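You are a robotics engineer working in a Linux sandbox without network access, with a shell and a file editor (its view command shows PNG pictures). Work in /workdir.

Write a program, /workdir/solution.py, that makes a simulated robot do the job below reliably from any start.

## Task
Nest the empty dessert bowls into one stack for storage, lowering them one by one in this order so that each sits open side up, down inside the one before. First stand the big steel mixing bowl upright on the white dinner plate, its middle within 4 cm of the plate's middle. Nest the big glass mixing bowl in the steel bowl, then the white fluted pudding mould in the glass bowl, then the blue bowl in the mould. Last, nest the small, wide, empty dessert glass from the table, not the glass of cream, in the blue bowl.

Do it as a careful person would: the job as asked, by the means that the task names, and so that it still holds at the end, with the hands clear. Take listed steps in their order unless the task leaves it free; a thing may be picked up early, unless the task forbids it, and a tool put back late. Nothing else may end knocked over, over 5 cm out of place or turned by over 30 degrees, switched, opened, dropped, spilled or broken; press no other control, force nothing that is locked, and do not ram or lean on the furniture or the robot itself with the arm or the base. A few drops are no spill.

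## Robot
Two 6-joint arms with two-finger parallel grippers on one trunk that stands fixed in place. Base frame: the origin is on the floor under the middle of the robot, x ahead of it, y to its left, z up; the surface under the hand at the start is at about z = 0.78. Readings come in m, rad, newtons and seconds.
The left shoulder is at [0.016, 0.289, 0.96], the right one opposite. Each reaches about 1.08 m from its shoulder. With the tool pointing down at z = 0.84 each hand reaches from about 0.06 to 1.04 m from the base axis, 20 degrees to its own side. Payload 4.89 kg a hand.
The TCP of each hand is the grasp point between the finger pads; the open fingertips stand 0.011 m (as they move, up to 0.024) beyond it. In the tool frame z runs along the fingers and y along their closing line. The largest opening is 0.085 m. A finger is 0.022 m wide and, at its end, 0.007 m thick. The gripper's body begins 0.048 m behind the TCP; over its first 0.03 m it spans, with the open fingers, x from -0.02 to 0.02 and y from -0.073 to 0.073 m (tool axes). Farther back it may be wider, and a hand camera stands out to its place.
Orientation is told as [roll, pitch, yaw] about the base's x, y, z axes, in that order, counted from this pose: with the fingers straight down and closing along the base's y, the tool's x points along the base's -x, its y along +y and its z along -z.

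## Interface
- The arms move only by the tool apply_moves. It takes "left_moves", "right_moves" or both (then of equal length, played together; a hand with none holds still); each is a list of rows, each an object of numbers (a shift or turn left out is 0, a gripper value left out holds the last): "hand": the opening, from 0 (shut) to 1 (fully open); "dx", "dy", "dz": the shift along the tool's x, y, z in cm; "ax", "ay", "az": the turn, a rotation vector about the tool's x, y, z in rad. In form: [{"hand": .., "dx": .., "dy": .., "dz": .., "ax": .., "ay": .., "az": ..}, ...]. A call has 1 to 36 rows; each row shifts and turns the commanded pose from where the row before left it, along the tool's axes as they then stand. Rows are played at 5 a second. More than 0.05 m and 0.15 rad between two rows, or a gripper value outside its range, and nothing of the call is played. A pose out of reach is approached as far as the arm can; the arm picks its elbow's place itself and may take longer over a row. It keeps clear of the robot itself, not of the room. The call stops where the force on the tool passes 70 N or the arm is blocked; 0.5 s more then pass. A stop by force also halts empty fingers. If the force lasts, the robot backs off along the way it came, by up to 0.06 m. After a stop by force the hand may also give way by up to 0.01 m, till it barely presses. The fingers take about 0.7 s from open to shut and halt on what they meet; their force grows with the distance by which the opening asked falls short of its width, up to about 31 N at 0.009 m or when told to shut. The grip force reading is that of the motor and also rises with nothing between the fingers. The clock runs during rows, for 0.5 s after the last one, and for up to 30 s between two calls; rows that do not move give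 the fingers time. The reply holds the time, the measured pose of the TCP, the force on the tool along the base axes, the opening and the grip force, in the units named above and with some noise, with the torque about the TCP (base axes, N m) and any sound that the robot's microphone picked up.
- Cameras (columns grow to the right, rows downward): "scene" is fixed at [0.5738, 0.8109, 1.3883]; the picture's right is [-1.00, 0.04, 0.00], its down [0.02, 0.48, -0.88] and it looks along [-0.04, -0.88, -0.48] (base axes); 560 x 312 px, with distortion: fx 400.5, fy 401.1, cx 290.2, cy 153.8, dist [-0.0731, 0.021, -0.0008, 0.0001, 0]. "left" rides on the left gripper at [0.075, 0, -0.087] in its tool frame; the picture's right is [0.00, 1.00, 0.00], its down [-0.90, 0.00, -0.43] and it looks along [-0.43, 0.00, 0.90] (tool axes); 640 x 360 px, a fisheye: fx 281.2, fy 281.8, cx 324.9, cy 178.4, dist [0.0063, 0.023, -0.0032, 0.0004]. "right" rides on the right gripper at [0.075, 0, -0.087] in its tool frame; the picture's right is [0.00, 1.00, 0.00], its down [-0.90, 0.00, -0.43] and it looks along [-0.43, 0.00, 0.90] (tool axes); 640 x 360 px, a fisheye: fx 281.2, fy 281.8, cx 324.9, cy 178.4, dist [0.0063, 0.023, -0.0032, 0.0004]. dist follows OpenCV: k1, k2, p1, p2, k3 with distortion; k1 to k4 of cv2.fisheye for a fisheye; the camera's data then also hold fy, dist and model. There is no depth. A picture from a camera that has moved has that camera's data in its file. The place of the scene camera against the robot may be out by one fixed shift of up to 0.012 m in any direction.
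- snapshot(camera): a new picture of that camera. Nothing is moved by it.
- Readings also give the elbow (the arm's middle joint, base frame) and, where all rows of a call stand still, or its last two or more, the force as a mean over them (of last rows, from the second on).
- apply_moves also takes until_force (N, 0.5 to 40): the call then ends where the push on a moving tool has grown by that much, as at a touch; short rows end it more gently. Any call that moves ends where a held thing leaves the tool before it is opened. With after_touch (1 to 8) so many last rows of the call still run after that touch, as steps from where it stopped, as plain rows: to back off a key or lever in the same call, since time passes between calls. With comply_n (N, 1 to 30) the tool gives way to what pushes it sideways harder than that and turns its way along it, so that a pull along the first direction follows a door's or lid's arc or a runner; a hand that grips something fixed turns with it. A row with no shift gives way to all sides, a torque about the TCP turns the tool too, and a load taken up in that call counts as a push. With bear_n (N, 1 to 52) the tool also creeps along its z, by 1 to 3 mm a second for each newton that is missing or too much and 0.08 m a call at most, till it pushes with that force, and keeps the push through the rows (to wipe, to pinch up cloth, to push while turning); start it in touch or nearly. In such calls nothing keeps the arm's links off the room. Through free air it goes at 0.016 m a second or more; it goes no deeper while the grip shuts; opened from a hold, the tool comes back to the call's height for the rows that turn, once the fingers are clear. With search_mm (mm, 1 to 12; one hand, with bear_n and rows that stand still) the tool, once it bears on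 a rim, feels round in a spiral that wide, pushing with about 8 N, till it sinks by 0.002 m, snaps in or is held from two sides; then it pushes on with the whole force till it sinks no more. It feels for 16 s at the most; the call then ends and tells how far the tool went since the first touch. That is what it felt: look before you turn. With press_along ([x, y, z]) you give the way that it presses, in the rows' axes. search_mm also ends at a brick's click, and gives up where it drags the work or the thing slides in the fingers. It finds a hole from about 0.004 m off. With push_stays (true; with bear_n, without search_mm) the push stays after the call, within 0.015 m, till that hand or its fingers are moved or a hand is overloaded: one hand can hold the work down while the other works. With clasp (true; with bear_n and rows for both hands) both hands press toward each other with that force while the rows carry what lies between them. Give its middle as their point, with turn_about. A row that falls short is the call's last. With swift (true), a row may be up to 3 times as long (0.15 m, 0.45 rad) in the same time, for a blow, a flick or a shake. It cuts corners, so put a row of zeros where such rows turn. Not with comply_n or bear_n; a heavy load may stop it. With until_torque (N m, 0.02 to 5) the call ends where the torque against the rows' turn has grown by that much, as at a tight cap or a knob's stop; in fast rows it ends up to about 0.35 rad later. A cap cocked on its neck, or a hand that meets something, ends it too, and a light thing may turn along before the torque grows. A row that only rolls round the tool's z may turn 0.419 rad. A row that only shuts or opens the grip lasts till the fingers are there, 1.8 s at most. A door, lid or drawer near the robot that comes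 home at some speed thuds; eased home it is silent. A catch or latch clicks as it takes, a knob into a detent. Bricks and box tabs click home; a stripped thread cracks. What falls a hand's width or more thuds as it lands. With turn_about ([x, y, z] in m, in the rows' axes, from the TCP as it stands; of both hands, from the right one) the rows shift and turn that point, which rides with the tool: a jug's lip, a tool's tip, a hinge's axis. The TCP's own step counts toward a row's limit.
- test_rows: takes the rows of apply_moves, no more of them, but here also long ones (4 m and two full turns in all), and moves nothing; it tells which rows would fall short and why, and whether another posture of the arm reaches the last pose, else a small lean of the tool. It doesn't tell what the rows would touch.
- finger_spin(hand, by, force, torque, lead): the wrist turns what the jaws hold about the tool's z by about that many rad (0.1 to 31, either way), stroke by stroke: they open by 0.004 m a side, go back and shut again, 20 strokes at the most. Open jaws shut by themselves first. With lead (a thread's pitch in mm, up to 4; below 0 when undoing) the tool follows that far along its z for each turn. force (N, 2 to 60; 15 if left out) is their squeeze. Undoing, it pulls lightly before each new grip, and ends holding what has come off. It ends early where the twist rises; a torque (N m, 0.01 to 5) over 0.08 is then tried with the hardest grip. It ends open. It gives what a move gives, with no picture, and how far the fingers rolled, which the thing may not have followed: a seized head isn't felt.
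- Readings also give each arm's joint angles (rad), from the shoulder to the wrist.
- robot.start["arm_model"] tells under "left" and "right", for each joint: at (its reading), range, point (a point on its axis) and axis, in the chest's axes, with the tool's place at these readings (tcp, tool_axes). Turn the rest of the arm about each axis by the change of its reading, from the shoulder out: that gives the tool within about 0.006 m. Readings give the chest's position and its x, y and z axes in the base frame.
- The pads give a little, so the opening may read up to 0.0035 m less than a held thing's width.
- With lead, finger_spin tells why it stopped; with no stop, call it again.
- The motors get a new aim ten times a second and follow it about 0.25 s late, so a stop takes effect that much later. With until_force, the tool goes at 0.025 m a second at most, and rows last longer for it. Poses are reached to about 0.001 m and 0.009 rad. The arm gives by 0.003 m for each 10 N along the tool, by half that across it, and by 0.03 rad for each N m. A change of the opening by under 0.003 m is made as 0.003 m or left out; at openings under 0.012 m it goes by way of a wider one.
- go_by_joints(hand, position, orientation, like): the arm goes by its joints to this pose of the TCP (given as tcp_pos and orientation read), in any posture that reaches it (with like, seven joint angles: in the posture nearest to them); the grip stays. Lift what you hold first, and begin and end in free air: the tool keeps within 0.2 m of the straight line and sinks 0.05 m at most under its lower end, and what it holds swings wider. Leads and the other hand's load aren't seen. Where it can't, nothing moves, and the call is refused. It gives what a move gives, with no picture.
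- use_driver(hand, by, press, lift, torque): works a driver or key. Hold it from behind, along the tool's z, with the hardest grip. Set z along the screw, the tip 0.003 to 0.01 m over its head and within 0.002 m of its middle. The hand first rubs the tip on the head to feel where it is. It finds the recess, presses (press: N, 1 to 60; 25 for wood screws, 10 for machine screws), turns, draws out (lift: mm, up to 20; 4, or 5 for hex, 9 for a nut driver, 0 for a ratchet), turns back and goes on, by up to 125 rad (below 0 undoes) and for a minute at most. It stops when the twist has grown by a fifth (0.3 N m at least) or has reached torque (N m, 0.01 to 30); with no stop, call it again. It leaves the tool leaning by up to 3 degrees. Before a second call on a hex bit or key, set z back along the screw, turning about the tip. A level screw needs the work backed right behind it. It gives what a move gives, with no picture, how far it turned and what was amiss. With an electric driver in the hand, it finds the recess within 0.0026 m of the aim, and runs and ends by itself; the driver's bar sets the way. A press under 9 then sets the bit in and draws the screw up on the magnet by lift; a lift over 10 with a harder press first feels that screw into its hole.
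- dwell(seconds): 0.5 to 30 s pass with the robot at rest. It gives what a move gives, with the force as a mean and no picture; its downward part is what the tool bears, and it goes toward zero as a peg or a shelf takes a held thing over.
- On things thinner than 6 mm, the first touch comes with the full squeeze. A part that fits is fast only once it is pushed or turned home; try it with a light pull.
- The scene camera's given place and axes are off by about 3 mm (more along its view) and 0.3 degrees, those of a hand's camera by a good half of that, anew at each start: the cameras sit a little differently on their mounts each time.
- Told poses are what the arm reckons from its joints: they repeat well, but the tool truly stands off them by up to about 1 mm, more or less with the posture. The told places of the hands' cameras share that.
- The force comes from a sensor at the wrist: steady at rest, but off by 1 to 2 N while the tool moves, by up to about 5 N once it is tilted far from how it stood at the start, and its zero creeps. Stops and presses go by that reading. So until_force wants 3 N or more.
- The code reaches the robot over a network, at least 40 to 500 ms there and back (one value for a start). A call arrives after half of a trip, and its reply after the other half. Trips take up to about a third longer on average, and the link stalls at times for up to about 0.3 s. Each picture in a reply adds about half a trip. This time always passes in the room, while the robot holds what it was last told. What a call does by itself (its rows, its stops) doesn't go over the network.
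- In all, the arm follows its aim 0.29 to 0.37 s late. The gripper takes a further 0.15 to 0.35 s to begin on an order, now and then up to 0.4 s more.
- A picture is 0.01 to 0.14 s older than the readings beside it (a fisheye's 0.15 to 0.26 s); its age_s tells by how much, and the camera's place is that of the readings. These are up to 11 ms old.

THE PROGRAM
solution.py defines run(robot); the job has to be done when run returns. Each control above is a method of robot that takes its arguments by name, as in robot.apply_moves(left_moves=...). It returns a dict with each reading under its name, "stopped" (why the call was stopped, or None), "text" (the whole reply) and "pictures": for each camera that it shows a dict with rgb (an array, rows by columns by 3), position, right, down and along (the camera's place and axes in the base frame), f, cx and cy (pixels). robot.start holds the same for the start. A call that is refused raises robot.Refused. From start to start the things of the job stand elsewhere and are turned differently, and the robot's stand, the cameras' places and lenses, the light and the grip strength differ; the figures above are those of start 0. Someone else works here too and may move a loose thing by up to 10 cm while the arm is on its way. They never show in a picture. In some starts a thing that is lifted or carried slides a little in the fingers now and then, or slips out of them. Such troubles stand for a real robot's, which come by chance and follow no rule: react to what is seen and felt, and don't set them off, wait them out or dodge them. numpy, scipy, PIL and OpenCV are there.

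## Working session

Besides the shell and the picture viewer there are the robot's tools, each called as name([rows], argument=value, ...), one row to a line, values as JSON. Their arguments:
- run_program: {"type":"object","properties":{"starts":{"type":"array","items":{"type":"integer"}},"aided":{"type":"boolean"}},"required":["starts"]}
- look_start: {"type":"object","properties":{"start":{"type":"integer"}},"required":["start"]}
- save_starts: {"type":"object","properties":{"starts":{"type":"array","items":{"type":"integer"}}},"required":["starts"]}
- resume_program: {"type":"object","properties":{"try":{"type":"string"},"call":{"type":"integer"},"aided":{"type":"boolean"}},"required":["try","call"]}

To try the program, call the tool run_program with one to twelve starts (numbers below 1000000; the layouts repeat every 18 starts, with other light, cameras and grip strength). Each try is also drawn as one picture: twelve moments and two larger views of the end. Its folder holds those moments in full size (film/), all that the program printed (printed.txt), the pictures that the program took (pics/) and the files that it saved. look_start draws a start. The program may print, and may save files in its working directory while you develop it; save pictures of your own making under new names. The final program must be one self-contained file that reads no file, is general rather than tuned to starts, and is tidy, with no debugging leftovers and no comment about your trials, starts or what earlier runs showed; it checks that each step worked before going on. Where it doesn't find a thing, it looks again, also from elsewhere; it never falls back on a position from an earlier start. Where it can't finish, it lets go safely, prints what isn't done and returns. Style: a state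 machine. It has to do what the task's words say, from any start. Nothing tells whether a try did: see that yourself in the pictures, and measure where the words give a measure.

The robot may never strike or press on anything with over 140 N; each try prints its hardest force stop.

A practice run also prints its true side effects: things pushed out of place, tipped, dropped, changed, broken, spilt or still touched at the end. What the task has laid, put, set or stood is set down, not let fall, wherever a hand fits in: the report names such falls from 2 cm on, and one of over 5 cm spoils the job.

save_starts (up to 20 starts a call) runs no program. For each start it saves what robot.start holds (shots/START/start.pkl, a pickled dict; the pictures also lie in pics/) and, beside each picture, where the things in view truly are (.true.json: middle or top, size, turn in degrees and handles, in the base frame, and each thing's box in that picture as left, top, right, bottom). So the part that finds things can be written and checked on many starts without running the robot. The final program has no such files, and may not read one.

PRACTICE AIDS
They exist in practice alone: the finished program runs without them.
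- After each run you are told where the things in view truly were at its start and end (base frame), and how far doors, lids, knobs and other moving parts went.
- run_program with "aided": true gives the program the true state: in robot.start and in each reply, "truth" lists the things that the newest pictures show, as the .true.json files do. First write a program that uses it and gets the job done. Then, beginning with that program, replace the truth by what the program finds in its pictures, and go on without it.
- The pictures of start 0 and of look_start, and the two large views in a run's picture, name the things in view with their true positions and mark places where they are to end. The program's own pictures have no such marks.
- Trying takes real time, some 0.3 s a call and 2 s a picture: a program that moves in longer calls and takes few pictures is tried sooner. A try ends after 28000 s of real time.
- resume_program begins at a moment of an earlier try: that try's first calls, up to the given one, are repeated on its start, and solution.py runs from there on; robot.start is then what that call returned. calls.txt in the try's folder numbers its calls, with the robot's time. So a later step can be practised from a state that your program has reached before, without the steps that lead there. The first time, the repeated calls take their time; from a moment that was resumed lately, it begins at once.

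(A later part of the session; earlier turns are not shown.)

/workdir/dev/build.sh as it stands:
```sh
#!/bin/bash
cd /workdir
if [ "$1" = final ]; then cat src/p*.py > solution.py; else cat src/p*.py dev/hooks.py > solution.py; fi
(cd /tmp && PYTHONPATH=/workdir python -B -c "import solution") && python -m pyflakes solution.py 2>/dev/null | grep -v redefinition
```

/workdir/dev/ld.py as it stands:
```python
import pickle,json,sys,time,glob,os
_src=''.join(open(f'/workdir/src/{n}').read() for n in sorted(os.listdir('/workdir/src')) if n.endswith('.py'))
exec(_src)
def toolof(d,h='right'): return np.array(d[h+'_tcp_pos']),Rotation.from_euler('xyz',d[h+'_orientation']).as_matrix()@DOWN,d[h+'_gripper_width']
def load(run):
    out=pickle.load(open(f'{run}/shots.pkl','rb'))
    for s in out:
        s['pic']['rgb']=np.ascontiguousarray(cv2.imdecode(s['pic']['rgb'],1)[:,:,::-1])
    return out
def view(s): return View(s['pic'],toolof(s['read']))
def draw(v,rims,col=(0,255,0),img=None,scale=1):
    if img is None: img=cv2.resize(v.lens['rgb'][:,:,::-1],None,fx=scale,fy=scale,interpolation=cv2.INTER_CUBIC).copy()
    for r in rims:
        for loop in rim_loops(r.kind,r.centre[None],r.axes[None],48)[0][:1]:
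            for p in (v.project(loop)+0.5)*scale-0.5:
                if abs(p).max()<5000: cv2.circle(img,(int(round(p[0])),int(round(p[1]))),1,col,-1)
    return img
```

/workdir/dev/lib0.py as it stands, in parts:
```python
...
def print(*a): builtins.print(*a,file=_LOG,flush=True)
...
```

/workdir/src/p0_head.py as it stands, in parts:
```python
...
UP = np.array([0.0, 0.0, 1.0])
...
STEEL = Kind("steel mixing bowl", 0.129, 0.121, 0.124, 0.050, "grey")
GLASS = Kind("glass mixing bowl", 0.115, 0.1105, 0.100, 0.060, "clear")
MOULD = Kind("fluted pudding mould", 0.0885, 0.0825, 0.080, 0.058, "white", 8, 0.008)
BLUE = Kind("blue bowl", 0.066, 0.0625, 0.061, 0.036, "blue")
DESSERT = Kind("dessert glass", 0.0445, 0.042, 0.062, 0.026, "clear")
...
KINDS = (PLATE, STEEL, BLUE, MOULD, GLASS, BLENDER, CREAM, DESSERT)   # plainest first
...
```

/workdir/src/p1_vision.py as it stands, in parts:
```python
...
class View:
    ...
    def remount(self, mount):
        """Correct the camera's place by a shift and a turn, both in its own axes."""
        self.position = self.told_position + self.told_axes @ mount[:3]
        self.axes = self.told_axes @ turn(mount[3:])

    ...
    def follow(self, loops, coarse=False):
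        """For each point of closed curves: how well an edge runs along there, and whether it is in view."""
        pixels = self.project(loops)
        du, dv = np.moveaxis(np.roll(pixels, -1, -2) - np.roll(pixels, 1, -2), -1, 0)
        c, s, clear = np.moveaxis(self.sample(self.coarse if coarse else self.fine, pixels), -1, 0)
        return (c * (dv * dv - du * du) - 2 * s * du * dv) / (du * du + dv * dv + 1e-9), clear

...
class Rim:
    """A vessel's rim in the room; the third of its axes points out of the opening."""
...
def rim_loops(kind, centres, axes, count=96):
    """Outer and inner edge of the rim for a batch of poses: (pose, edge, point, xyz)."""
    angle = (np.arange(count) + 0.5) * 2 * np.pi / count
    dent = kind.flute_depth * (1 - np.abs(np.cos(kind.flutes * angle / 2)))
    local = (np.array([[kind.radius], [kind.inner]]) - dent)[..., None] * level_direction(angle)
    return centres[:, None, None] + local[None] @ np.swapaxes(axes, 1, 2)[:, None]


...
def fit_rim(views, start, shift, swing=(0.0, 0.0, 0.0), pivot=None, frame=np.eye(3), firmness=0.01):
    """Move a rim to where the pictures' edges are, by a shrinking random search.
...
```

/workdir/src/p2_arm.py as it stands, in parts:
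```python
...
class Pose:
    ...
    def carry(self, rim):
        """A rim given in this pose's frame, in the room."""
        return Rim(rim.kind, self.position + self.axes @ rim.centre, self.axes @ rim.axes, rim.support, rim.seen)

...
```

```bash
cd /workdir && sed -i 's|PYTHONPATH=/workdir|PYTHONPATH=/workdir:$PYTHONPATH|' dev/build.sh && grep -c . runs/010_start0/log.txt && grep '^==' runs/010_start0/log.txt | tr '\n' ' ' | sed 's/== //g' ; echo; sed -n 1,110p runs/010_start0/log.txt | cut -c1-170
```

```text
338
SURVEY steel m FIND steel m APPROACH steel m PINCH steel m LIFT steel m CARRY steel m LOWER steel m RELEASE steel m INSPECT steel m FIND glass m APPROACH glass m PINCH glass m LIFT glass m CARRY glass m PUT_BACK glass m FIND glass m APPROACH glass m PINCH glass m LIFT glass m CARRY glass m PUT_BACK glass m FIND glass m APPROACH glass m PINCH glass m LIFT glass m CARRY glass m LOWER glass m RELEASE glass m INSPECT glass m LEVEL glass m INSPECT glass m FIND fluted  APPROACH fluted  PINCH fluted  LIFT fluted  CARRY fluted  LOWER fluted  LOWER fluted  LOWER fluted  RELEASE fluted  INSPECT fluted  FIND blue bo APPROACH blue bo PINCH blue bo LIFT blue bo CARRY blue bo LOWER blue bo LOWER blue bo LOWER blue bo LOWER blue bo LOWER blue bo LOWER blue bo RELEASE blue bo INSPECT blue bo FIND dessert APPROACH dessert PINCH dessert LIFT dessert CARRY dessert LOWER dessert RELEASE dessert INSPECT dessert 
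== SURVEY steel m
  1 t3.6 [476 -296 1210] [0 0 0] F[0.0 0.1 0.0] w85.3 g0 
  2 t7.6 [620 -280 1180] [0 0 74] F[-1.2 -0.1 -0.8] w85.3 g0 
  4 t12.2 [500 -120 1180] [0 0 0] F[0.2 -0.5 0.0] w85.3 g0 
  6 t16.8 [630 -80 1180] [0 -0 -74] F[-1.6 0.7 0.5] w85.3 g0 
  8 t21.6 [800 -251 1100] [0 -0 0] F[-0.8 0.6 0.3] w85.3 g0 
== FIND steel m
  10 t30.9 [490 175 1117] [0 0 54] F[-0.5 -0.2 0.5] w85.3 g0 
    find #4 steel m [499 189 904] tilt 0.0 sup 0.97 seen 1.00 | err [-1.2 -0.5 0.0] true tilt 0
    plan_grip (np.float64(4.363323129985824), -1, 0.0) 0.1s
== APPROACH steel m
  13 t37.1 [452 63 948] [12 0 -20] F[0.0 0.3 1.4] w40.0 g0 
    fit_ #5 steel m [499 189 904] tilt 0.0 sup 0.89 seen 0.60 | err [-1.5 -1.1 0.0] true tilt 0
== PINCH steel m
  15 t39.6 [452 64 938] [12 0 -20] F[0.1 0.0 0.5] w40.0 g0 
  16 t43.2 [456 73 893] [12 0 -20] F[-1.2 -0.5 1.1] w40.0 g0 
  17 t45.3 [456 73 893] [12 0 -20] F[-1.2 -1.8 1.3] w15.9 g31 
== LIFT steel m
    plan_aside [0. 0. 0.] 0.2s
  18 t48.2 [456 73 917] [12 -0 -20] F[-0.6 0.0 -3.4] w15.9 g31 
    fit_ #6 steel m [497 190 930] tilt 0.8 sup 0.89 seen 0.24 | err [-2.4 -1.5 0.7] true tilt 0
    firm True swing 0.7 at [0.1 -1.8 -14.2]
== CARRY steel m
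    plan_carry (np.float64(-99.0), '[456 73 957]', '[500 -243 957]') 0.1s
  21 t51.8 [456 72 956] [12 -0 -20] F[-0.6 0.3 -3.4] w15.9 g30 
    fit_ #7 steel m [499 189 967] tilt 2.2 sup 0.79 seen 0.26 | err [0.1 -2.6 -0.4] true tilt 0
    firm True swing 2.0 at [0.4 -1.7 -13.8]
  23 t56.4 [499 -243 957] [12 0 -10] F[-0.2 0.0 -3.3] w15.9 g31 
== LOWER steel m
    fit_ #8 steel m [520 -120 967] tilt 1.2 sup 0.76 seen 0.27 | err [0.3 -2.2 -0.8] true tilt 0
    fit_ #8 dinner  [520 -120 805] tilt 0.0 sup 0.89 seen 0.25 | err [-0.4 -0.0 0.5] true tilt 0
  25 t59.8 [499 -243 928] [13 1 -9] F[0.5 -0.4 -1.8] w15.9 g31 
    fit_ #9 steel m [520 -121 940] tilt 0.3 sup 0.87 seen 0.27 | err [0.8 -1.8 -1.2] true tilt 1
    fit_ #9 dinner  [520 -120 805] tilt 0.0 sup 0.88 seen 0.22 | err [-0.3 0.2 0.5] true tilt 0
  27 t62.3 [499 -242 927] [13 1 -9] F[0.4 -0.2 -2.8] w15.9 g31 
  28 t65.2 [499 -242 898] [13 1 -9] F[-0.6 -0.9 -1.8] w15.9 g31 row 10 (right hand): TOUCH by as much as was asked; the commanded pose now 
== RELEASE steel m
  29 t67.7 [500 -234 900] [13 1 -9] F[-0.6 -1.3 0.0] w38.4 g0 
  30 t70.7 [500 -244 946] [13 1 -9] F[-0.8 0.3 -0.2] w38.4 g0 
== INSPECT steel m
  31 t73.0 [499 -263 1030] [13 1 -9] F[0.2 0.4 -0.7] w38.4 g0 
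  32 t76.6 [519 51 1067] [-0 0 0] F[0.2 -0.3 0.2] w84.8 g0 
  34 t80.8 [519 -289 1067] [0 0 0] F[-0.6 0.6 -0.2] w84.8 g0 
    fit_ #11 dinner  [520 -120 805] tilt 0.0 sup 0.38 seen 1.00 | err [-0.4 0.2 0.5] true tilt 0
    fit_ #11 steel m [516 -116 910] tilt 0.5 sup 0.97 seen 0.88 | err [-0.2 1.3 -1.4] true tilt 0
    fit_ #11 steel m [516 -116 910] tilt 0.5 sup 0.98 seen 0.89 | err [-0.2 1.3 -1.5] true tilt 0
== FIND glass m
  36 t85.3 [846 -413 1093] [0 0 0] F[-0.4 -0.2 -0.1] w84.8 g0 
    find #12 glass m [865 -416 880] tilt 0.0 sup 0.95 seen 1.00 | err [-0.2 -1.0 0.0] true tilt 0
    plan_grip (np.float64(2.443460952792061), 1, 0.0) 0.1s
== APPROACH glass m
  39 t91.2 [768 -334 923] [-16 0 50] F[-1.7 0.6 0.5] w29.1 g0 
    fit_ #13 glass m [859 -412 880] tilt 0.0 sup 0.96 seen 0.70 | err [-5.6 2.6 0.0] true tilt 0
== PINCH glass m
  41 t94.2 [765 -333 914] [-16 0 50] F[-0.8 0.5 0.9] w29.1 g0 
  42 t97.7 [774 -341 870] [-16 0 50] F[-1.2 0.2 1.2] w29.1 g0 
  43 t100.1 [775 -342 871] [-16 0 50] F[1.4 -0.7 2.2] w5.6 g30 
== LIFT glass m
    plan_aside [0. 0. 0.] 0.1s
  44 t102.9 [774 -341 895] [-16 0 50] F[-0.7 0.5 -7.7] w6.0 g30 
    fit_ #14 glass m [859 -413 898] tilt 0.4 sup 0.94 seen 0.51 | err [-0.1 1.1 -6.6] true tilt 1
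    firm True swing 0.3 at [0.0 2.4 -4.0]
== CARRY glass m
    plan_carry (np.float64(140.0), '[775 -341 1089]', '[432 -44 1089]') 0.3s
  47 t107.8 [774 -340 1088] [-16 0 50] F[-0.8 -1.2 -8.3] w12.0 g30 
    fit_ #15 glass m [859 -414 1062] tilt 13.7 sup 0.95 seen 0.52 | err [0.1 0.6 -2.5] true tilt 14
    firm False swing 14.2 at [0.0 -0.9 -0.8]
== PUT_BACK glass m
  49 t111.0 [772 -336 1089] [-30 1 50] F[-0.6 -0.5 -7.8] w16.8 g31 
  50 t115.0 [771 -336 899] [-30 1 50] F[-2.2 1.3 -4.7] w14.0 g30 
  51 t116.7 [771 -336 895] [-30 1 50] F[-2.1 0.5 -6.4] w12.8 g31 row 4 (right hand): TOUCH by as much as was asked; the commanded pose now l
  52 t119.2 [777 -340 900] [-30 1 50] F[-3.6 2.5 0.2] w35.6 g2 
  53 t122.1 [760 -326 941] [-30 1 50] F[-0.8 -0.1 0.6] w34.8 g0 
== FIND glass m
  54 t124.8 [722 -292 1030] [-30 1 50] F[-1.3 -0.9 0.9] w34.8 g0 
  55 t128.3 [843 -413 1110] [0 0 1] F[-1.4 -0.7 -0.1] w84.8 g0 
    find #16 glass m [854 -411 880] tilt 0.0 sup 0.95 seen 1.00 | err [0.0 -1.3 0.0] true tilt 0
    plan_grip (np.float64(2.443460952792061), 1, 0.0) 0.1s
== APPROACH glass m
  58 t134.0 [758 -331 924] [-16 0 50] F[-1.8 0.1 0.9] w29.6 g0 
    fit_ #17 glass m [849 -408 880] tilt 0.0 sup 0.95 seen 0.71 | err [-5.3 2.2 0.0] true tilt 0
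== PINCH glass m
  60 t137.1 [755 -329 914] [-16 0 50] F[-0.8 -0.2 1.1] w29.6 g0 
  61 t140.7 [764 -337 871] [-16 0 50] F[-0.6 -0.5 1.3] w29.6 g0 
  62 t143.2 [764 -337 871] [-16 0 50] F[0.8 0.3 1.8] w4.4 g29 
== LIFT glass m
    plan_aside [0. 0. 0.] 0.1s
  63 t146.1 [764 -337 895] [-16 0 50] F[-0.5 0.2 -8.5] w5.6 g30 
    fit_ #18 glass m [845 -414 894] tilt 2.0 sup 0.94 seen 0.50 | err [0.3 0.6 -6.0] true tilt 1
    firm True swing 1.8 at [-0.1 2.2 -3.4]
== CARRY glass m
    plan_carry (np.float64(137.0), '[764 -337 1090]', '[436 -40 1090]') 0.2s
  66 t150.8 [764 -338 1090] [-16 0 50] F[-0.2 0.0 -8.7] w6.0 g30 
    fit_ #19 glass m [843 -418 1085] tilt 2.6 sup 0.94 seen 0.48 | err [-0.6 -3.0 -8.7] true tilt 2
    firm False swing 2.5 at [-0.2 1.9 -0.2]
== PUT_BACK glass m
  68 t153.3 [769 -327 1090] [-17 1 50] F[-1.4 0.6 -8.0] w6.0 g30 
  69 t157.2 [769 -327 900] [-17 1 50] F[-1.2 0.6 -7.5] w6.0 g31 
  70 t160.3 [769 -327 872] [-17 1 50] F[-1.0 0.4 -6.1] w5.6 g30 row 9 (right hand): TOUCH by as much as was asked; the commanded pose now l
  71 t162.8 [775 -333 876] [-17 1 50] F[-1.2 0.1 0.7] w27.2 g0 
  72 t165.7 [765 -322 920] [-17 1 50] F[-1.3 0.1 0.2] w27.2 g0 
== FIND glass m
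  73 t168.3 [741 -298 1031] [-17 1 50] F[-0.4 -0.2 0.6] w27.2 g0 
  74 t171.8 [833 -407 1085] [-0 0 1] F[-1.1 0.1 -0.7] w84.8 g0 
    find #20 glass m [849 -407 880] tilt 0.0 sup 0.96 seen 1.00 | err [-1.5 -1.7 0.0] true tilt 0
    plan_grip (np.float64(2.443460952792061), 1, 0.0) 0.1s
== APPROACH glass m
  77 t177.6 [752 -326 924] [-16 0 50] F[-1.9 0.4 0.9] w29.6 g0 
    fit_ #21 glass m [844 -403 880] tilt 0.0 sup 0.93 seen 0.72 | err [-6.0 2.0 0.0] true tilt 0
== PINCH glass m
```

```bash
cd /workdir && sed -n 111,340p runs/010_start0/log.txt | sed 's/ by as much as.*//; s/(right hand)//; s/np.float64//; s/tilt 0.0 //' | cut -c1-130 | grep -v -e 'w8[45]' -e '== FIND' -e '== APPR'
```

```text
  79 t180.7 [750 -324 914] [-16 0 50] F[-1.6 0.0 0.7] w29.6 g0 
  80 t184.2 [760 -332 871] [-16 0 50] F[-1.0 0.5 1.0] w29.6 g0 
  81 t186.4 [760 -332 871] [-16 0 50] F[-0.1 -0.3 1.0] w4.0 g28 
== LIFT glass m
    plan_aside [0. 0. 0.] 0.2s
  82 t189.3 [759 -332 895] [-16 0 50] F[-1.2 -0.2 -8.2] w5.2 g30 
    fit_ #22 glass m [846 -401 896] tilt 2.4 sup 0.95 seen 0.52 | err [-0.2 1.4 -5.4] true tilt 1
    firm True swing 2.5 at [0.1 2.3 -5.7]
== CARRY glass m
    plan_carry ((141.0), '[759 -332 1087]', '[431 -46 1087]') 0.4s
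  85 t194.3 [759 -332 1088] [-16 0 50] F[-0.7 0.7 -8.5] w5.6 g30 
    fit_ #23 glass m [845 -400 1087] tilt 3.0 sup 0.95 seen 0.52 | err [-0.8 2.5 -4.5] true tilt 2
    firm True swing 3.4 at [0.1 2.6 -6.9]
  87 t199.6 [430 -47 1088] [-2 1 51] F[-1.3 -0.6 -7.7] w5.2 g29 
== LOWER glass m
    fit_ #24 glass m [510 -118 1062] tilt 15.3 sup 0.92 seen 0.50 | err [-4.7 -1.5 -4.9] true tilt 14
    fit_ #24 steel m [515 -116 910] tilt 0.5 sup 0.96 seen 0.90 | err [-1.7 0.8 -1.5] true tilt 0
  89 t203.9 [429 -48 958] [-2 1 53] F[-0.5 -0.2 -7.6] w5.6 g31 
    fit_ #25 glass m [513 -114 924] tilt 17.4 sup 0.91 seen 0.52 | err [-3.2 -1.0 -6.1] true tilt 17
    fit_ #25 steel m [515 -118 910] tilt 0.5 sup 0.94 seen 0.50 | err [-1.9 -0.6 -1.5] true tilt 0
  91 t206.5 [428 -49 963] [-3 1 53] F[-0.5 0.0 -7.6] w5.6 g30 
  92 t210.0 [428 -49 925] [-3 1 53] F[0.5 -1.0 -7.5] w4.8 g30 row 12 : TOUCH
== RELEASE glass m
  93 t212.5 [436 -55 926] [-4 1 53] F[1.0 -2.4 -0.5] w26.4 g0 
  94 t215.4 [434 -53 973] [-3 1 53] F[-1.4 0.8 0.0] w26.8 g0 
== INSPECT glass m
  95 t217.8 [431 -50 1030] [-3 1 53] F[-0.9 0.2 -0.2] w26.8 g0 
    fit_ #27 steel m [513 -113 910] tilt 0.5 sup 0.96 seen 0.88 | err [-0.7 1.0 -1.5] true tilt 0
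    fit_ #27 glass m [514 -114 896] tilt 12.4 sup 0.91 seen 0.93 | err [0.4 0.2 -7.0] true tilt 15
    fit_ #27 glass m [514 -114 898] tilt 11.0 sup 0.97 seen 0.92 | err [1.6 -1.2 -4.9] true tilt 15
== LEVEL glass m
  100 t230.7 [428 -44 956] [0 0 51] F[-1.0 0.1 0.2] w0.0 g20 
  101 t234.6 [429 -45 929] [0 0 51] F[-1.4 0.0 3.5] w0.0 g21 
  102 t237.1 [429 -45 948] [0 0 50] F[-1.6 -0.3 -0.3] w0.0 g20 
== INSPECT glass m
  103 t239.4 [429 -45 1030] [0 0 50] F[-0.6 0.0 0.3] w0.0 g20 
    fit_ #29 steel m [513 -113 910] tilt 0.5 sup 0.96 seen 0.88 | err [-0.3 1.0 -1.5] true tilt 0
    fit_ #29 glass m [515 -115 898] tilt 2.6 sup 0.96 seen 0.89 | err [-0.0 -0.9 -3.2] true tilt 3
    fit_ #29 glass m [515 -115 898] tilt 1.0 sup 0.96 seen 0.89 | err [2.6 -0.8 -2.5] true tilt 3
    find #30 fluted  [614 -403 860] sup 0.97 seen 1.00 | err [-0.3 0.5 0.0] true tilt 0
    fit_ #30 dessert [670 21 842] sup 0.35 seen 1.00 | err [0.2 0.6 0.0] true tilt 0
    find_on_table None 0.1s
    plan_grip ((2.443460952792061), 1, 0.0) 0.1s
  111 t256.6 [540 -343 904] [-13 0 50] F[-1.7 0.2 1.1] w37.6 g0 
    fit_ #31 fluted  [613 -402 860] sup 0.96 seen 0.74 | err [-1.4 1.0 0.0] true tilt 0
== PINCH fluted 
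  113 t259.1 [540 -344 894] [-13 0 50] F[-1.1 0.1 0.3] w37.6 g0 
  114 t262.4 [548 -350 853] [-13 0 50] F[-1.3 0.0 0.9] w37.6 g0 
  115 t264.8 [547 -350 853] [-13 0 49] F[-2.8 -0.9 3.0] w12.0 g31 
== LIFT fluted 
    plan_aside [0. 0. 0.] 0.1s
  116 t267.6 [548 -350 877] [-13 0 50] F[-0.8 0.7 -7.6] w12.0 g31 
    fit_ #32 fluted  [615 -402 882] tilt 6.8 sup 0.72 seen 0.56 | err [17.8 14.0 -1.5] true tilt 0
    firm True swing 6.7 at [-0.9 0.8 -10.1]
== CARRY fluted 
    plan_carry ((142.0), '[549 -349 1050]', '[456 -69 1050]') 0.3s
  119 t272.4 [548 -350 1050] [-13 0 50] F[-0.8 0.6 -8.6] w12.0 g31 
    fit_ #33 fluted  [612 -407 1055] tilt 9.1 sup 0.71 seen 0.57 | err [13.3 9.3 -0.2] true tilt 1
    firm True swing 9.2 at [-1.8 -0.6 -12.9]
  121 t276.9 [455 -70 1049] [-2 -5 49] F[-0.7 -0.6 -8.2] w12.0 g31 
== LOWER fluted 
    fit_ #34 fluted  [520 -127 1039] tilt 16.5 sup 0.72 seen 0.56 | err [13.5 8.4 0.4] true tilt 13
    fit_ #34 steel m [513 -114 910] tilt 0.5 sup 0.77 seen 0.28 | err [-0.6 0.4 -1.5] true tilt 0
  123 t281.4 [453 -69 925] [-4 -7 53] F[-1.6 1.8 -6.5] w12.0 g31 
    fit_ #35 fluted  [522 -123 921] tilt 13.8 sup 0.73 seen 0.57 | err [14.5 10.2 3.8] true tilt 12
    fit_ #35 steel m [512 -114 910] tilt 0.5 sup 0.89 seen 0.33 | err [-1.2 0.2 -1.5] true tilt 0
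  125 t284.6 [452 -69 924] [-3 -4 53] F[-1.5 0.5 -7.7] w12.0 g31 
  126 t286.6 [452 -69 918] [-4 -4 54] F[0.4 1.5 -7.0] w12.0 g31 row 5 : TOUCH
  127 t289.3 [452 -69 954] [-3 -4 52] F[-0.8 0.2 -7.3] w12.0 g31 
== LOWER fluted 
    fit_ #36 fluted  [516 -130 948] tilt 15.0 sup 0.73 seen 0.59 | err [10.9 4.5 3.3] true tilt 10
    fit_ #36 steel m [512 -114 910] tilt 0.5 sup 0.86 seen 0.18 | err [-1.1 0.1 -1.5] true tilt 0
  129 t292.8 [452 -68 923] [-4 -3 58] F[-1.3 0.3 -7.6] w12.0 g31 
    fit_ #37 fluted  [517 -127 917] tilt 14.4 sup 0.71 seen 0.61 | err [7.4 2.6 2.6] true tilt 10
    fit_ #37 steel m [512 -113 910] tilt 0.5 sup 0.86 seen 0.32 | err [-1.7 1.1 -1.5] true tilt 0
  131 t296.0 [451 -68 923] [-4 -2 61] F[-1.3 -0.2 -8.5] w12.0 g31 
  132 t298.4 [451 -67 905] [-4 -2 61] F[-0.8 0.3 -7.4] w12.0 g32 row 7 : TOUCH
  133 t301.1 [451 -67 953] [-4 -2 62] F[-1.2 0.3 -8.6] w12.0 g31 
== LOWER fluted 
    fit_ #38 fluted  [516 -128 946] tilt 15.0 sup 0.77 seen 0.55 | err [3.7 -1.6 -0.0] true tilt 9
    fit_ #38 steel m [512 -113 910] tilt 0.5 sup 0.85 seen 0.17 | err [-1.1 0.8 -1.5] true tilt 0
  135 t304.5 [450 -66 925] [-4 -1 67] F[-0.9 -0.1 -7.5] w12.0 g31 
    fit_ #39 fluted  [520 -120 919] tilt 11.2 sup 0.93 seen 0.53 | err [3.9 -0.7 -1.1] true tilt 8
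    fit_ #39 steel m [512 -114 910] tilt 0.5 sup 0.80 seen 0.33 | err [-1.5 0.6 -1.5] true tilt 0
  137 t307.9 [451 -69 929] [-2 -0 67] F[-0.5 0.0 -7.8] w12.0 g31 
  138 t310.7 [452 -69 904] [-2 -0 67] F[-0.7 -0.2 -7.8] w12.0 g31 row 9 : TOUCH
== RELEASE fluted 
  139 t313.2 [460 -72 905] [-1 -1 67] F[-2.6 1.1 0.2] w34.8 g2 
  140 t316.1 [459 -73 948] [-1 -1 67] F[-1.4 -0.4 -0.1] w34.4 g0 
== INSPECT fluted 
  141 t318.4 [457 -73 1030] [-1 -1 67] F[-1.8 0.0 0.2] w34.4 g0 
    fit_ #41 steel m [513 -114 910] tilt 0.5 sup 0.98 seen 0.88 | err [-0.6 0.4 -1.5] true tilt 0
    fit_ #41 fluted  [514 -115 891] tilt 5.1 sup 0.97 seen 1.00 | err [-1.3 1.2 1.6] true tilt 4
    fit_ #41 fluted  [514 -116 889] tilt 4.0 sup 0.99 seen 1.00 | err [0.0 -0.5 -1.0] true tilt 4
    find #42 blue bo [961 -164 841] sup 0.97 seen 1.00 | err [-1.4 0.7 -0.5] true tilt 0
    plan_grip ((4.014257279586958), -1, 0.0) 0.2s
  149 t337.9 [910 -225 882] [21 0 -40] F[-0.8 -0.1 0.3] w28.4 g0 
    fit_ #43 blue bo [959 -165 841] sup 0.96 seen 0.79 | err [-3.0 -0.1 -0.5] true tilt 0
== PINCH blue bo
  151 t340.4 [910 -223 872] [21 0 -40] F[-0.5 0.2 0.6] w28.4 g0 
  152 t343.1 [916 -215 846] [21 0 -40] F[-0.6 -0.5 0.3] w28.4 g0 
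  153 t345.4 [916 -215 846] [21 0 -40] F[-0.8 0.5 0.5] w4.4 g28 
== LIFT blue bo
    plan_aside [0. 0. 0.] 0.1s
  154 t348.1 [916 -216 871] [21 0 -40] F[-0.3 0.0 -1.2] w4.4 g27 
    fit_ #44 blue bo [958 -165 866] tilt 1.6 sup 0.95 seen 0.57 | err [-1.6 -0.3 -0.6] true tilt 1
    firm True swing 1.6 at [-0.2 -3.1 5.3]
== CARRY blue bo
    plan_carry ((-129.0), '[916 -217 1038]', '[479 -155 1038]') 0.3s
  157 t352.9 [917 -216 1036] [21 0 -40] F[-0.5 -0.5 -0.3] w4.4 g27 
    fit_ #45 blue bo [958 -166 1031] tilt 1.9 sup 0.95 seen 0.58 | err [-2.2 0.6 -0.7] true tilt 1
    firm True swing 1.9 at [-0.2 -3.3 6.3]
  159 t358.2 [481 -156 1038] [6 2 -40] F[-0.6 0.3 -0.2] w4.4 g28 
== LOWER blue bo
    fit_ #46 blue bo [520 -107 1015] tilt 13.4 sup 0.95 seen 0.58 | err [-1.7 0.1 -1.2] true tilt 14
    fit_ #46 steel m [513 -115 910] tilt 0.5 sup 0.93 seen 0.41 | err [-0.4 -0.5 -1.5] true tilt 0
  161 t362.5 [480 -157 929] [6 2 -41] F[-2.3 -2.8 1.7] w4.4 g27 
    fit_ #47 blue bo [518 -109 909] tilt 12.8 sup 0.95 seen 0.57 | err [-1.8 0.1 0.5] true tilt 13
    fit_ #47 steel m [513 -115 910] tilt 0.5 sup 0.94 seen 0.45 | err [-0.0 -0.8 -1.5] true tilt 0
  163 t365.1 [480 -156 928] [6 2 -41] F[-3.7 -4.0 2.9] w4.4 g28 
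  164 t367.1 [481 -157 917] [5 2 -41] F[-0.3 -0.1 -0.9] w4.0 g27 row 6 : TOUCH
  165 t369.8 [480 -156 958] [5 2 -41] F[-1.2 -0.1 -0.9] w4.0 g27 
== LOWER blue bo
    fit_ #48 blue bo [518 -108 935] tilt 14.7 sup 0.95 seen 0.58 | err [-1.5 0.2 -0.5] true tilt 15
    fit_ #48 steel m [514 -115 910] tilt 0.5 sup 0.92 seen 0.47 | err [0.0 -0.5 -1.5] true tilt 0
  167 t373.3 [479 -156 929] [6 2 -41] F[-0.1 0.3 -0.3] w4.0 g28 
    fit_ #49 blue bo [518 -108 907] tilt 14.3 sup 0.95 seen 0.58 | err [-1.1 0.3 -0.3] true tilt 15
    fit_ #49 steel m [514 -115 910] tilt 0.5 sup 0.91 seen 0.45 | err [0.1 -0.5 -1.5] true tilt 0
  169 t375.9 [479 -157 929] [6 2 -41] F[-0.8 0.3 -0.3] w4.0 g27 
  170 t378.2 [479 -157 913] [6 2 -41] F[-1.5 -0.6 -0.3] w4.0 g27 row 7 : TOUCH
  171 t380.9 [479 -156 957] [6 3 -41] F[-1.1 0.1 -0.6] w4.0 g27 
== LOWER blue bo
    fit_ #50 blue bo [519 -107 934] tilt 13.3 sup 0.95 seen 0.59 | err [-0.9 1.3 -1.6] true tilt 14
    fit_ #50 steel m [514 -114 910] tilt 0.5 sup 0.92 seen 0.46 | err [0.1 -0.2 -1.5] true tilt 0
  173 t384.4 [479 -156 930] [5 3 -41] F[-0.6 -0.5 -0.1] w4.0 g28 
    fit_ #51 blue bo [518 -108 905] tilt 14.0 sup 0.95 seen 0.59 | err [-0.3 0.8 -2.5] true tilt 15
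    fit_ #51 steel m [513 -115 910] tilt 0.5 sup 0.92 seen 0.45 | err [-0.2 -0.5 -1.5] true tilt 0
  175 t386.9 [478 -156 930] [5 3 -41] F[0.0 0.4 -0.4] w4.0 g27 
  176 t389.2 [478 -157 913] [5 3 -41] F[-0.4 -0.3 -0.7] w4.0 g27 row 7 : TOUCH
  177 t391.9 [478 -157 961] [5 3 -41] F[-0.6 -0.4 -0.4] w4.0 g27 
== LOWER blue bo
    fit_ #52 blue bo [518 -108 936] tilt 13.8 sup 0.95 seen 0.59 | err [-0.6 1.3 -2.3] true tilt 15
    fit_ #52 steel m [513 -114 910] tilt 0.5 sup 0.92 seen 0.47 | err [-0.4 0.2 -1.5] true tilt 0
  179 t395.2 [478 -156 931] [5 3 -41] F[-0.3 0.1 -0.2] w4.0 g27 
    fit_ #53 blue bo [518 -108 908] tilt 14.3 sup 0.95 seen 0.59 | err [-1.3 0.4 -0.8] true tilt 15
    fit_ #53 steel m [513 -114 910] tilt 0.5 sup 0.92 seen 0.46 | err [-0.3 0.1 -1.5] true tilt 0
  181 t397.8 [478 -156 929] [6 2 -42] F[-0.5 0.5 0.5] w4.0 g27 
  182 t400.1 [479 -157 913] [6 2 -42] F[-1.4 -0.2 -0.7] w4.0 g27 row 7 : TOUCH
  183 t402.9 [478 -156 959] [6 2 -41] F[-1.0 0.0 -0.3] w4.0 g27 
== LOWER blue bo
    fit_ #54 blue bo [518 -107 936] tilt 13.7 sup 0.95 seen 0.58 | err [-0.3 0.9 -1.0] true tilt 15
    fit_ #54 steel m [513 -114 910] tilt 0.5 sup 0.94 seen 0.47 | err [-0.2 0.1 -1.5] true tilt 0
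  185 t406.3 [479 -156 930] [5 3 -41] F[-0.5 0.5 -0.9] w4.0 g27 
    fit_ #55 blue bo [517 -107 906] tilt 14.2 sup 0.95 seen 0.59 | err [-1.2 -0.1 -1.4] true tilt 15
    fit_ #55 steel m [513 -114 910] tilt 0.5 sup 0.92 seen 0.45 | err [-0.4 -0.3 -1.5] true tilt 0
  187 t408.9 [479 -156 930] [6 3 -41] F[-1.1 0.4 -0.5] w4.0 g28 
  188 t411.3 [478 -156 914] [6 3 -41] F[-2.1 -0.7 0.7] w4.0 g28 row 7 : TOUCH
  189 t414.0 [478 -156 959] [5 2 -42] F[-0.6 0.5 -1.0] w4.0 g27 
== LOWER blue bo
    fit_ #56 blue bo [518 -108 935] tilt 14.0 sup 0.95 seen 0.59 | err [-0.3 1.0 -1.4] true tilt 15
    fit_ #56 steel m [513 -114 910] tilt 0.5 sup 0.92 seen 0.47 | err [-1.4 0.3 -1.5] true tilt 0
  191 t417.7 [479 -156 929] [5 2 -42] F[-1.8 0.7 0.1] w4.0 g27 
    fit_ #57 blue bo [518 -108 906] tilt 14.4 sup 0.95 seen 0.59 | err [-2.0 0.2 -1.5] true tilt 15
    fit_ #57 steel m [514 -115 910] tilt 0.5 sup 0.94 seen 0.43 | err [-1.0 -0.7 -1.5] true tilt 0
  193 t420.3 [479 -156 928] [6 2 -42] F[-0.6 0.6 0.1] w4.0 g27 
  194 t422.8 [478 -157 909] [6 2 -41] F[-1.7 -0.4 0.1] w4.0 g28 row 8 : TOUCH
== RELEASE blue bo
  195 t425.3 [485 -150 910] [6 2 -42] F[-1.8 0.9 0.1] w25.6 g0 
  196 t427.8 [484 -153 939] [6 2 -42] F[-1.2 0.1 0.3] w26.0 g0 
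== INSPECT blue bo
  197 t430.3 [480 -161 1030] [6 2 -42] F[-0.4 0.2 0.3] w26.0 g0 
    fit_ #59 steel m [514 -113 910] tilt 0.5 sup 0.98 seen 0.88 | err [-1.0 0.8 -1.5] true tilt 0
    fit_ #59 blue bo [516 -109 885] tilt 14.3 sup 0.84 seen 1.00 | err [-3.7 -1.2 10.7] true tilt 6
    fit_ #59 blue bo [516 -113 876] tilt 3.3 sup 0.97 seen 1.00 | err [-0.5 -0.4 0.9] true tilt 6
    find #60 dessert [669 20 842] sup 0.97 seen 1.00 | err [-1.3 -0.0 0.0] true tilt 0
    plan_grip ((1.7453292519943295), 1, 0.0) 0.3s
  205 t448.0 [661 72 886] [-11 -0 10] F[-1.8 0.6 0.6] w29.1 g0 
    fit_ #61 dessert [669 21 842] sup 0.89 seen 0.83 | err [-1.0 0.9 0.0] true tilt 0
== PINCH dessert
  207 t450.5 [661 71 876] [-11 -0 10] F[-1.0 0.8 0.5] w29.1 g0 
  208 t453.4 [662 65 846] [-11 -0 10] F[-0.9 0.4 -0.2] w29.1 g0 
  209 t455.5 [662 65 846] [-11 -0 10] F[-0.3 -0.4 0.6] w4.8 g29 
== LIFT dessert
    plan_aside [0. 0. 0.] 0.1s
  210 t458.4 [662 65 871] [-11 -0 10] F[-1.0 -0.2 -1.0] w4.4 g28 
    fit_ #62 dessert [671 22 865] tilt 0.1 sup 0.91 seen 0.51 | err [-0.2 0.4 -1.4] true tilt 1
    firm True swing 0.2 at [0.0 2.4 5.9]
== CARRY dessert
    plan_carry ((101.0), '[661 64 1022]', '[507 -77 1022]') 0.3s
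  213 t463.1 [662 65 1022] [-11 -0 10] F[-0.8 0.0 -0.8] w4.4 g29 
    fit_ #63 dessert [671 22 1015] tilt 0.4 sup 0.89 seen 0.51 | err [0.3 -0.0 -2.2] true tilt 1
    firm True swing 0.6 at [-0.0 2.3 6.5]
  215 t467.1 [507 -76 1021] [-6 -0 10] F[-1.2 0.5 -0.7] w4.4 g28 
== LOWER dessert
    fit_ #64 dessert [516 -118 1012] tilt 5.1 sup 0.89 seen 0.51 | err [-0.4 0.9 -1.1] true tilt 5
    fit_ #64 steel m [513 -113 910] tilt 0.5 sup 0.88 seen 0.58 | err [-1.0 1.0 -1.5] true tilt 0
  217 t471.2 [508 -76 921] [-7 1 10] F[-0.3 0.7 0.1] w4.4 g28 
    fit_ #65 dessert [516 -118 912] tilt 4.9 sup 0.91 seen 0.51 | err [-0.3 0.6 -1.2] true tilt 5
    fit_ #65 steel m [514 -114 910] tilt 0.5 sup 0.93 seen 0.42 | err [-0.9 0.6 -1.5] true tilt 0
  219 t473.8 [508 -76 922] [-7 1 10] F[-0.4 0.7 -0.1] w4.4 g28 
  220 t476.8 [507 -76 892] [-7 1 10] F[-1.3 0.2 -0.3] w4.4 g28 row 10 : TOUCH
== RELEASE dessert
  221 t479.3 [508 -85 893] [-7 1 10] F[-1.7 0.5 -0.5] w26.4 g0 
  222 t482.0 [509 -81 926] [-7 1 10] F[-1.0 -0.2 -0.7] w26.4 g0 
== INSPECT dessert
  223 t484.6 [507 -70 1029] [-7 1 10] F[-1.6 0.3 -0.5] w26.4 g0 
    fit_ #67 steel m [514 -113 910] tilt 0.5 sup 0.98 seen 0.88 | err [-1.0 1.0 -1.5] true tilt 0
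    fit_ #67 dessert [523 -117 881] tilt 4.7 sup 0.94 seen 1.00 | err [0.6 1.5 0.2] true tilt 6
    fit_ #67 dessert [523 -118 882] tilt 4.9 sup 0.95 seen 1.00 | err [0.4 0.9 0.6] true tilt 6
```

```bash
cd /workdir && cat >> dev/ld.py <<'E'
BYNAME={k.name:k for k in KINDS}
def rimof(t): return Rim(BYNAME[t[0]],t[1],t[2])
def mview(s):
    v=view(s); v.remount(s['mount']); return v
def truerim(s,name):
    k=BYNAME[name]; t=s['truth'][name]; return Rim(k,np.array([*t['centre'][:2],t['foot_top_z'][0]+k.height]),np.eye(3))
def poseof(s): p,a,w=toolof(s['read']); return Pose(p,a)
E
cat > /tmp/a.py <<'E'
exec(open('/workdir/dev/ld.py').read())
S=load('runs/010_start0')
a=draw(mview(S[13]),[truerim(S[13],GLASS.name)],scale=2)
v=mview(S[32]); b=draw(v,[poseof(S[32]).carry(rimof(S[33]['held']))],scale=2)
cv2.imwrite('/tmp/a.png',np.vstack([a[:,100:1180],b[:,100:1180]]))
for i in (30,31,32,33,41): print(i,S[i]['truth'][MOULD.name])
E
python /tmp/a.py
```

```text
30 {'name': 'fluted pudding mould', 'centre': [0.614, -0.403, 0.82], 'size': [0.18, 0.18, 0.08], 'yaw': 174.0, 'tilt': 0, 'foot_top_z': [0.78, 0.86]}
31 {'name': 'fluted pudding mould', 'centre': [0.614, -0.403, 0.82], 'size': [0.18, 0.18, 0.08], 'yaw': 174.0, 'tilt': 0, 'foot_top_z': [0.78, 0.86]}
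32 {'name': 'fluted pudding mould', 'centre': [0.593, -0.418, 0.844], 'size': [0.18, 0.18, 0.08], 'yaw': 157.0, 'tilt': 0, 'foot_top_z': [0.803, 0.884]}
33 {'name': 'fluted pudding mould', 'centre': [0.593, -0.418, 1.016], 'size': [0.18, 0.18, 0.08], 'yaw': 157.0, 'tilt': 1, 'foot_top_z': [0.975, 1.058]}
41 {'name': 'fluted pudding mould', 'centre': [0.513, -0.113, 0.85], 'size': [0.18, 0.18, 0.08], 'yaw': 172.0, 'tilt': 4, 'foot_top_z': [0.8, 0.9]}
```

View /tmp/a.png

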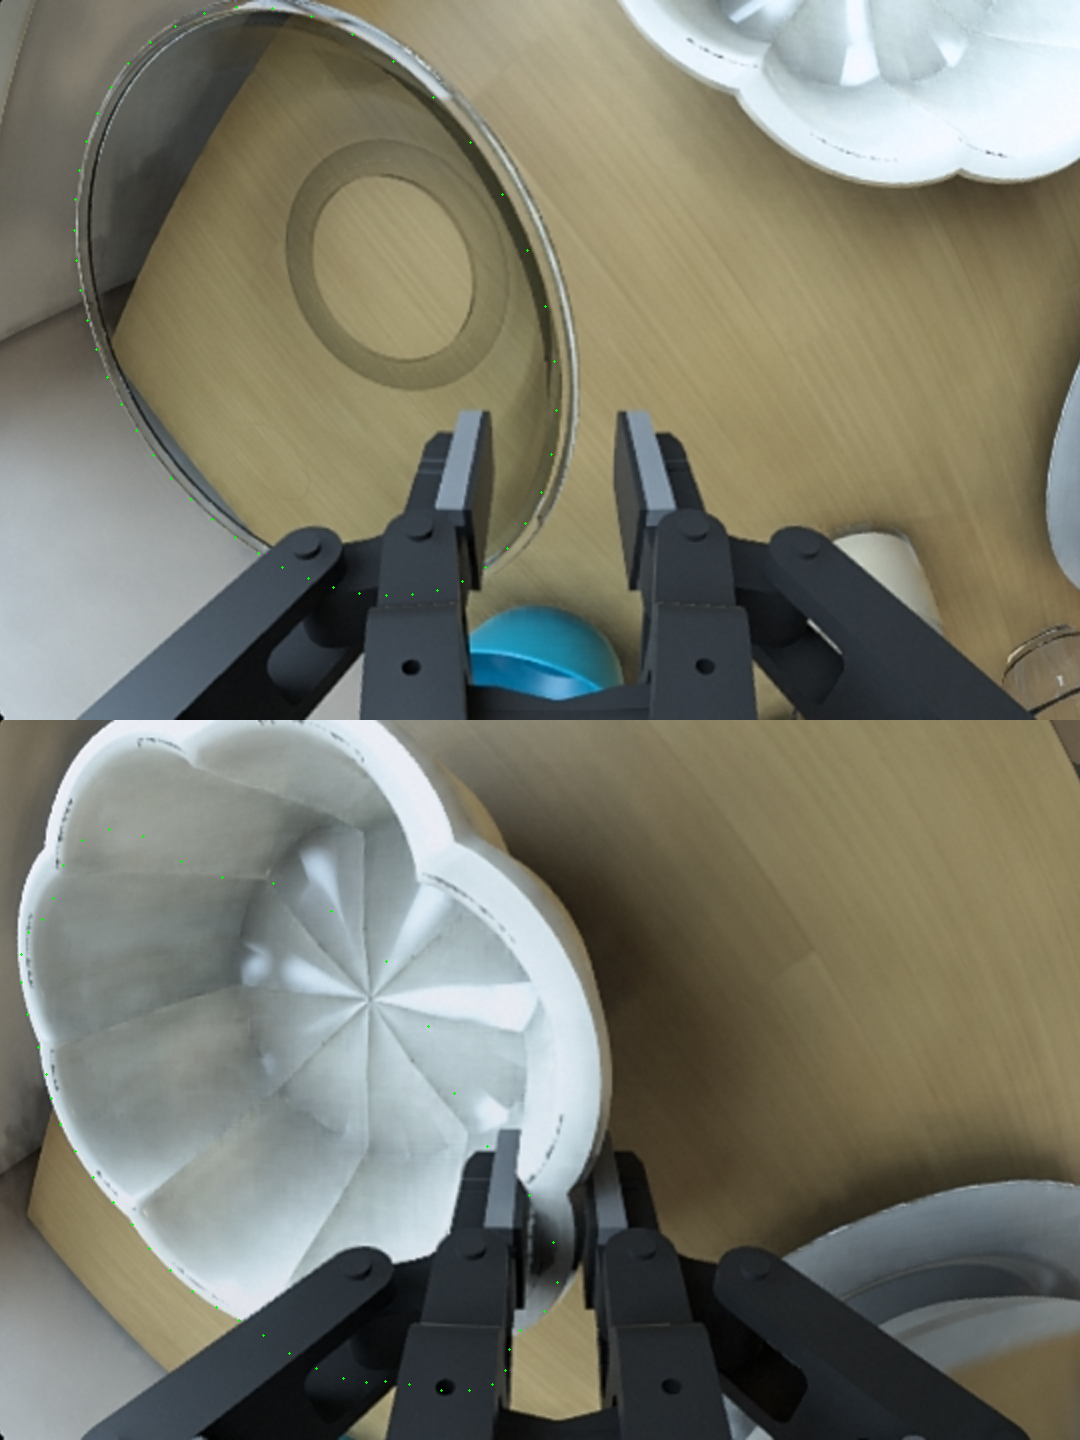

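```bash
cd /workdir && cat > dev/prof2.py <<'E'
exec(open('/workdir/dev/ld.py').read())
S=load('runs/010_start0')
sets={GLASS:[0,3,12,13,16,17,20,21],STEEL:[1,4,5],BLUE:[0,3,42,43],DESSERT:[1,2,60,61],MOULD:[0,1,30,31]}
ims=[]
for k,idx in sets.items():
    rs=k.radius+np.arange(-0.014,0.0081,0.0005); zs=np.arange(0.008,-0.0141,-0.0005); row=[]
    maps=[]
    for i in idx:
        v=mview(S[i]); t=truerim(S[i],k.name)
        if k.flutes: t.axes=fit_rim([v],t,(0.001,0.001,0)).axes
        M=np.zeros((len(zs),len(rs)))
        for a,z in enumerate(zs):
            loops=np.array([rim_loops(replace(k,radius=r),(t.centre+z*UP)[None],t.axes[None])[0,0] for r in rs])
            al,cl=v.follow(loops); M[a]=al.sum(1)/(cl.sum(1)+1)
        maps.append(M)
    for M in (maps[-1],maps[-2],np.mean(maps,0)):
        im=cv2.applyColorMap(np.clip(M*350,0,255).astype(np.uint8),cv2.COLORMAP_INFERNO); im=cv2.resize(im,None,fx=5,fy=5,interpolation=cv2.INTER_NEAREST)
        cv2.drawMarker(im,(28*5+2,16*5+2),(0,255,0),cv2.MARKER_CROSS,10); cv2.drawMarker(im,(int((28-(k.radius-k.inner)*2000)*5+2),16*5+2),(255,255,0),cv2.MARKER_CROSS,10); cv2.putText(im,k.name[:5],(3,14),0,0.5,(255,255,255)); row.append(np.pad(im,((0,3),(0,3),(0,0)),constant_values=255))
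    ims.append(np.vstack(row))
cv2.imwrite('/tmp/a.png',np.hstack(ims))
E
python dev/prof2.py
```

```text
(no output)
```

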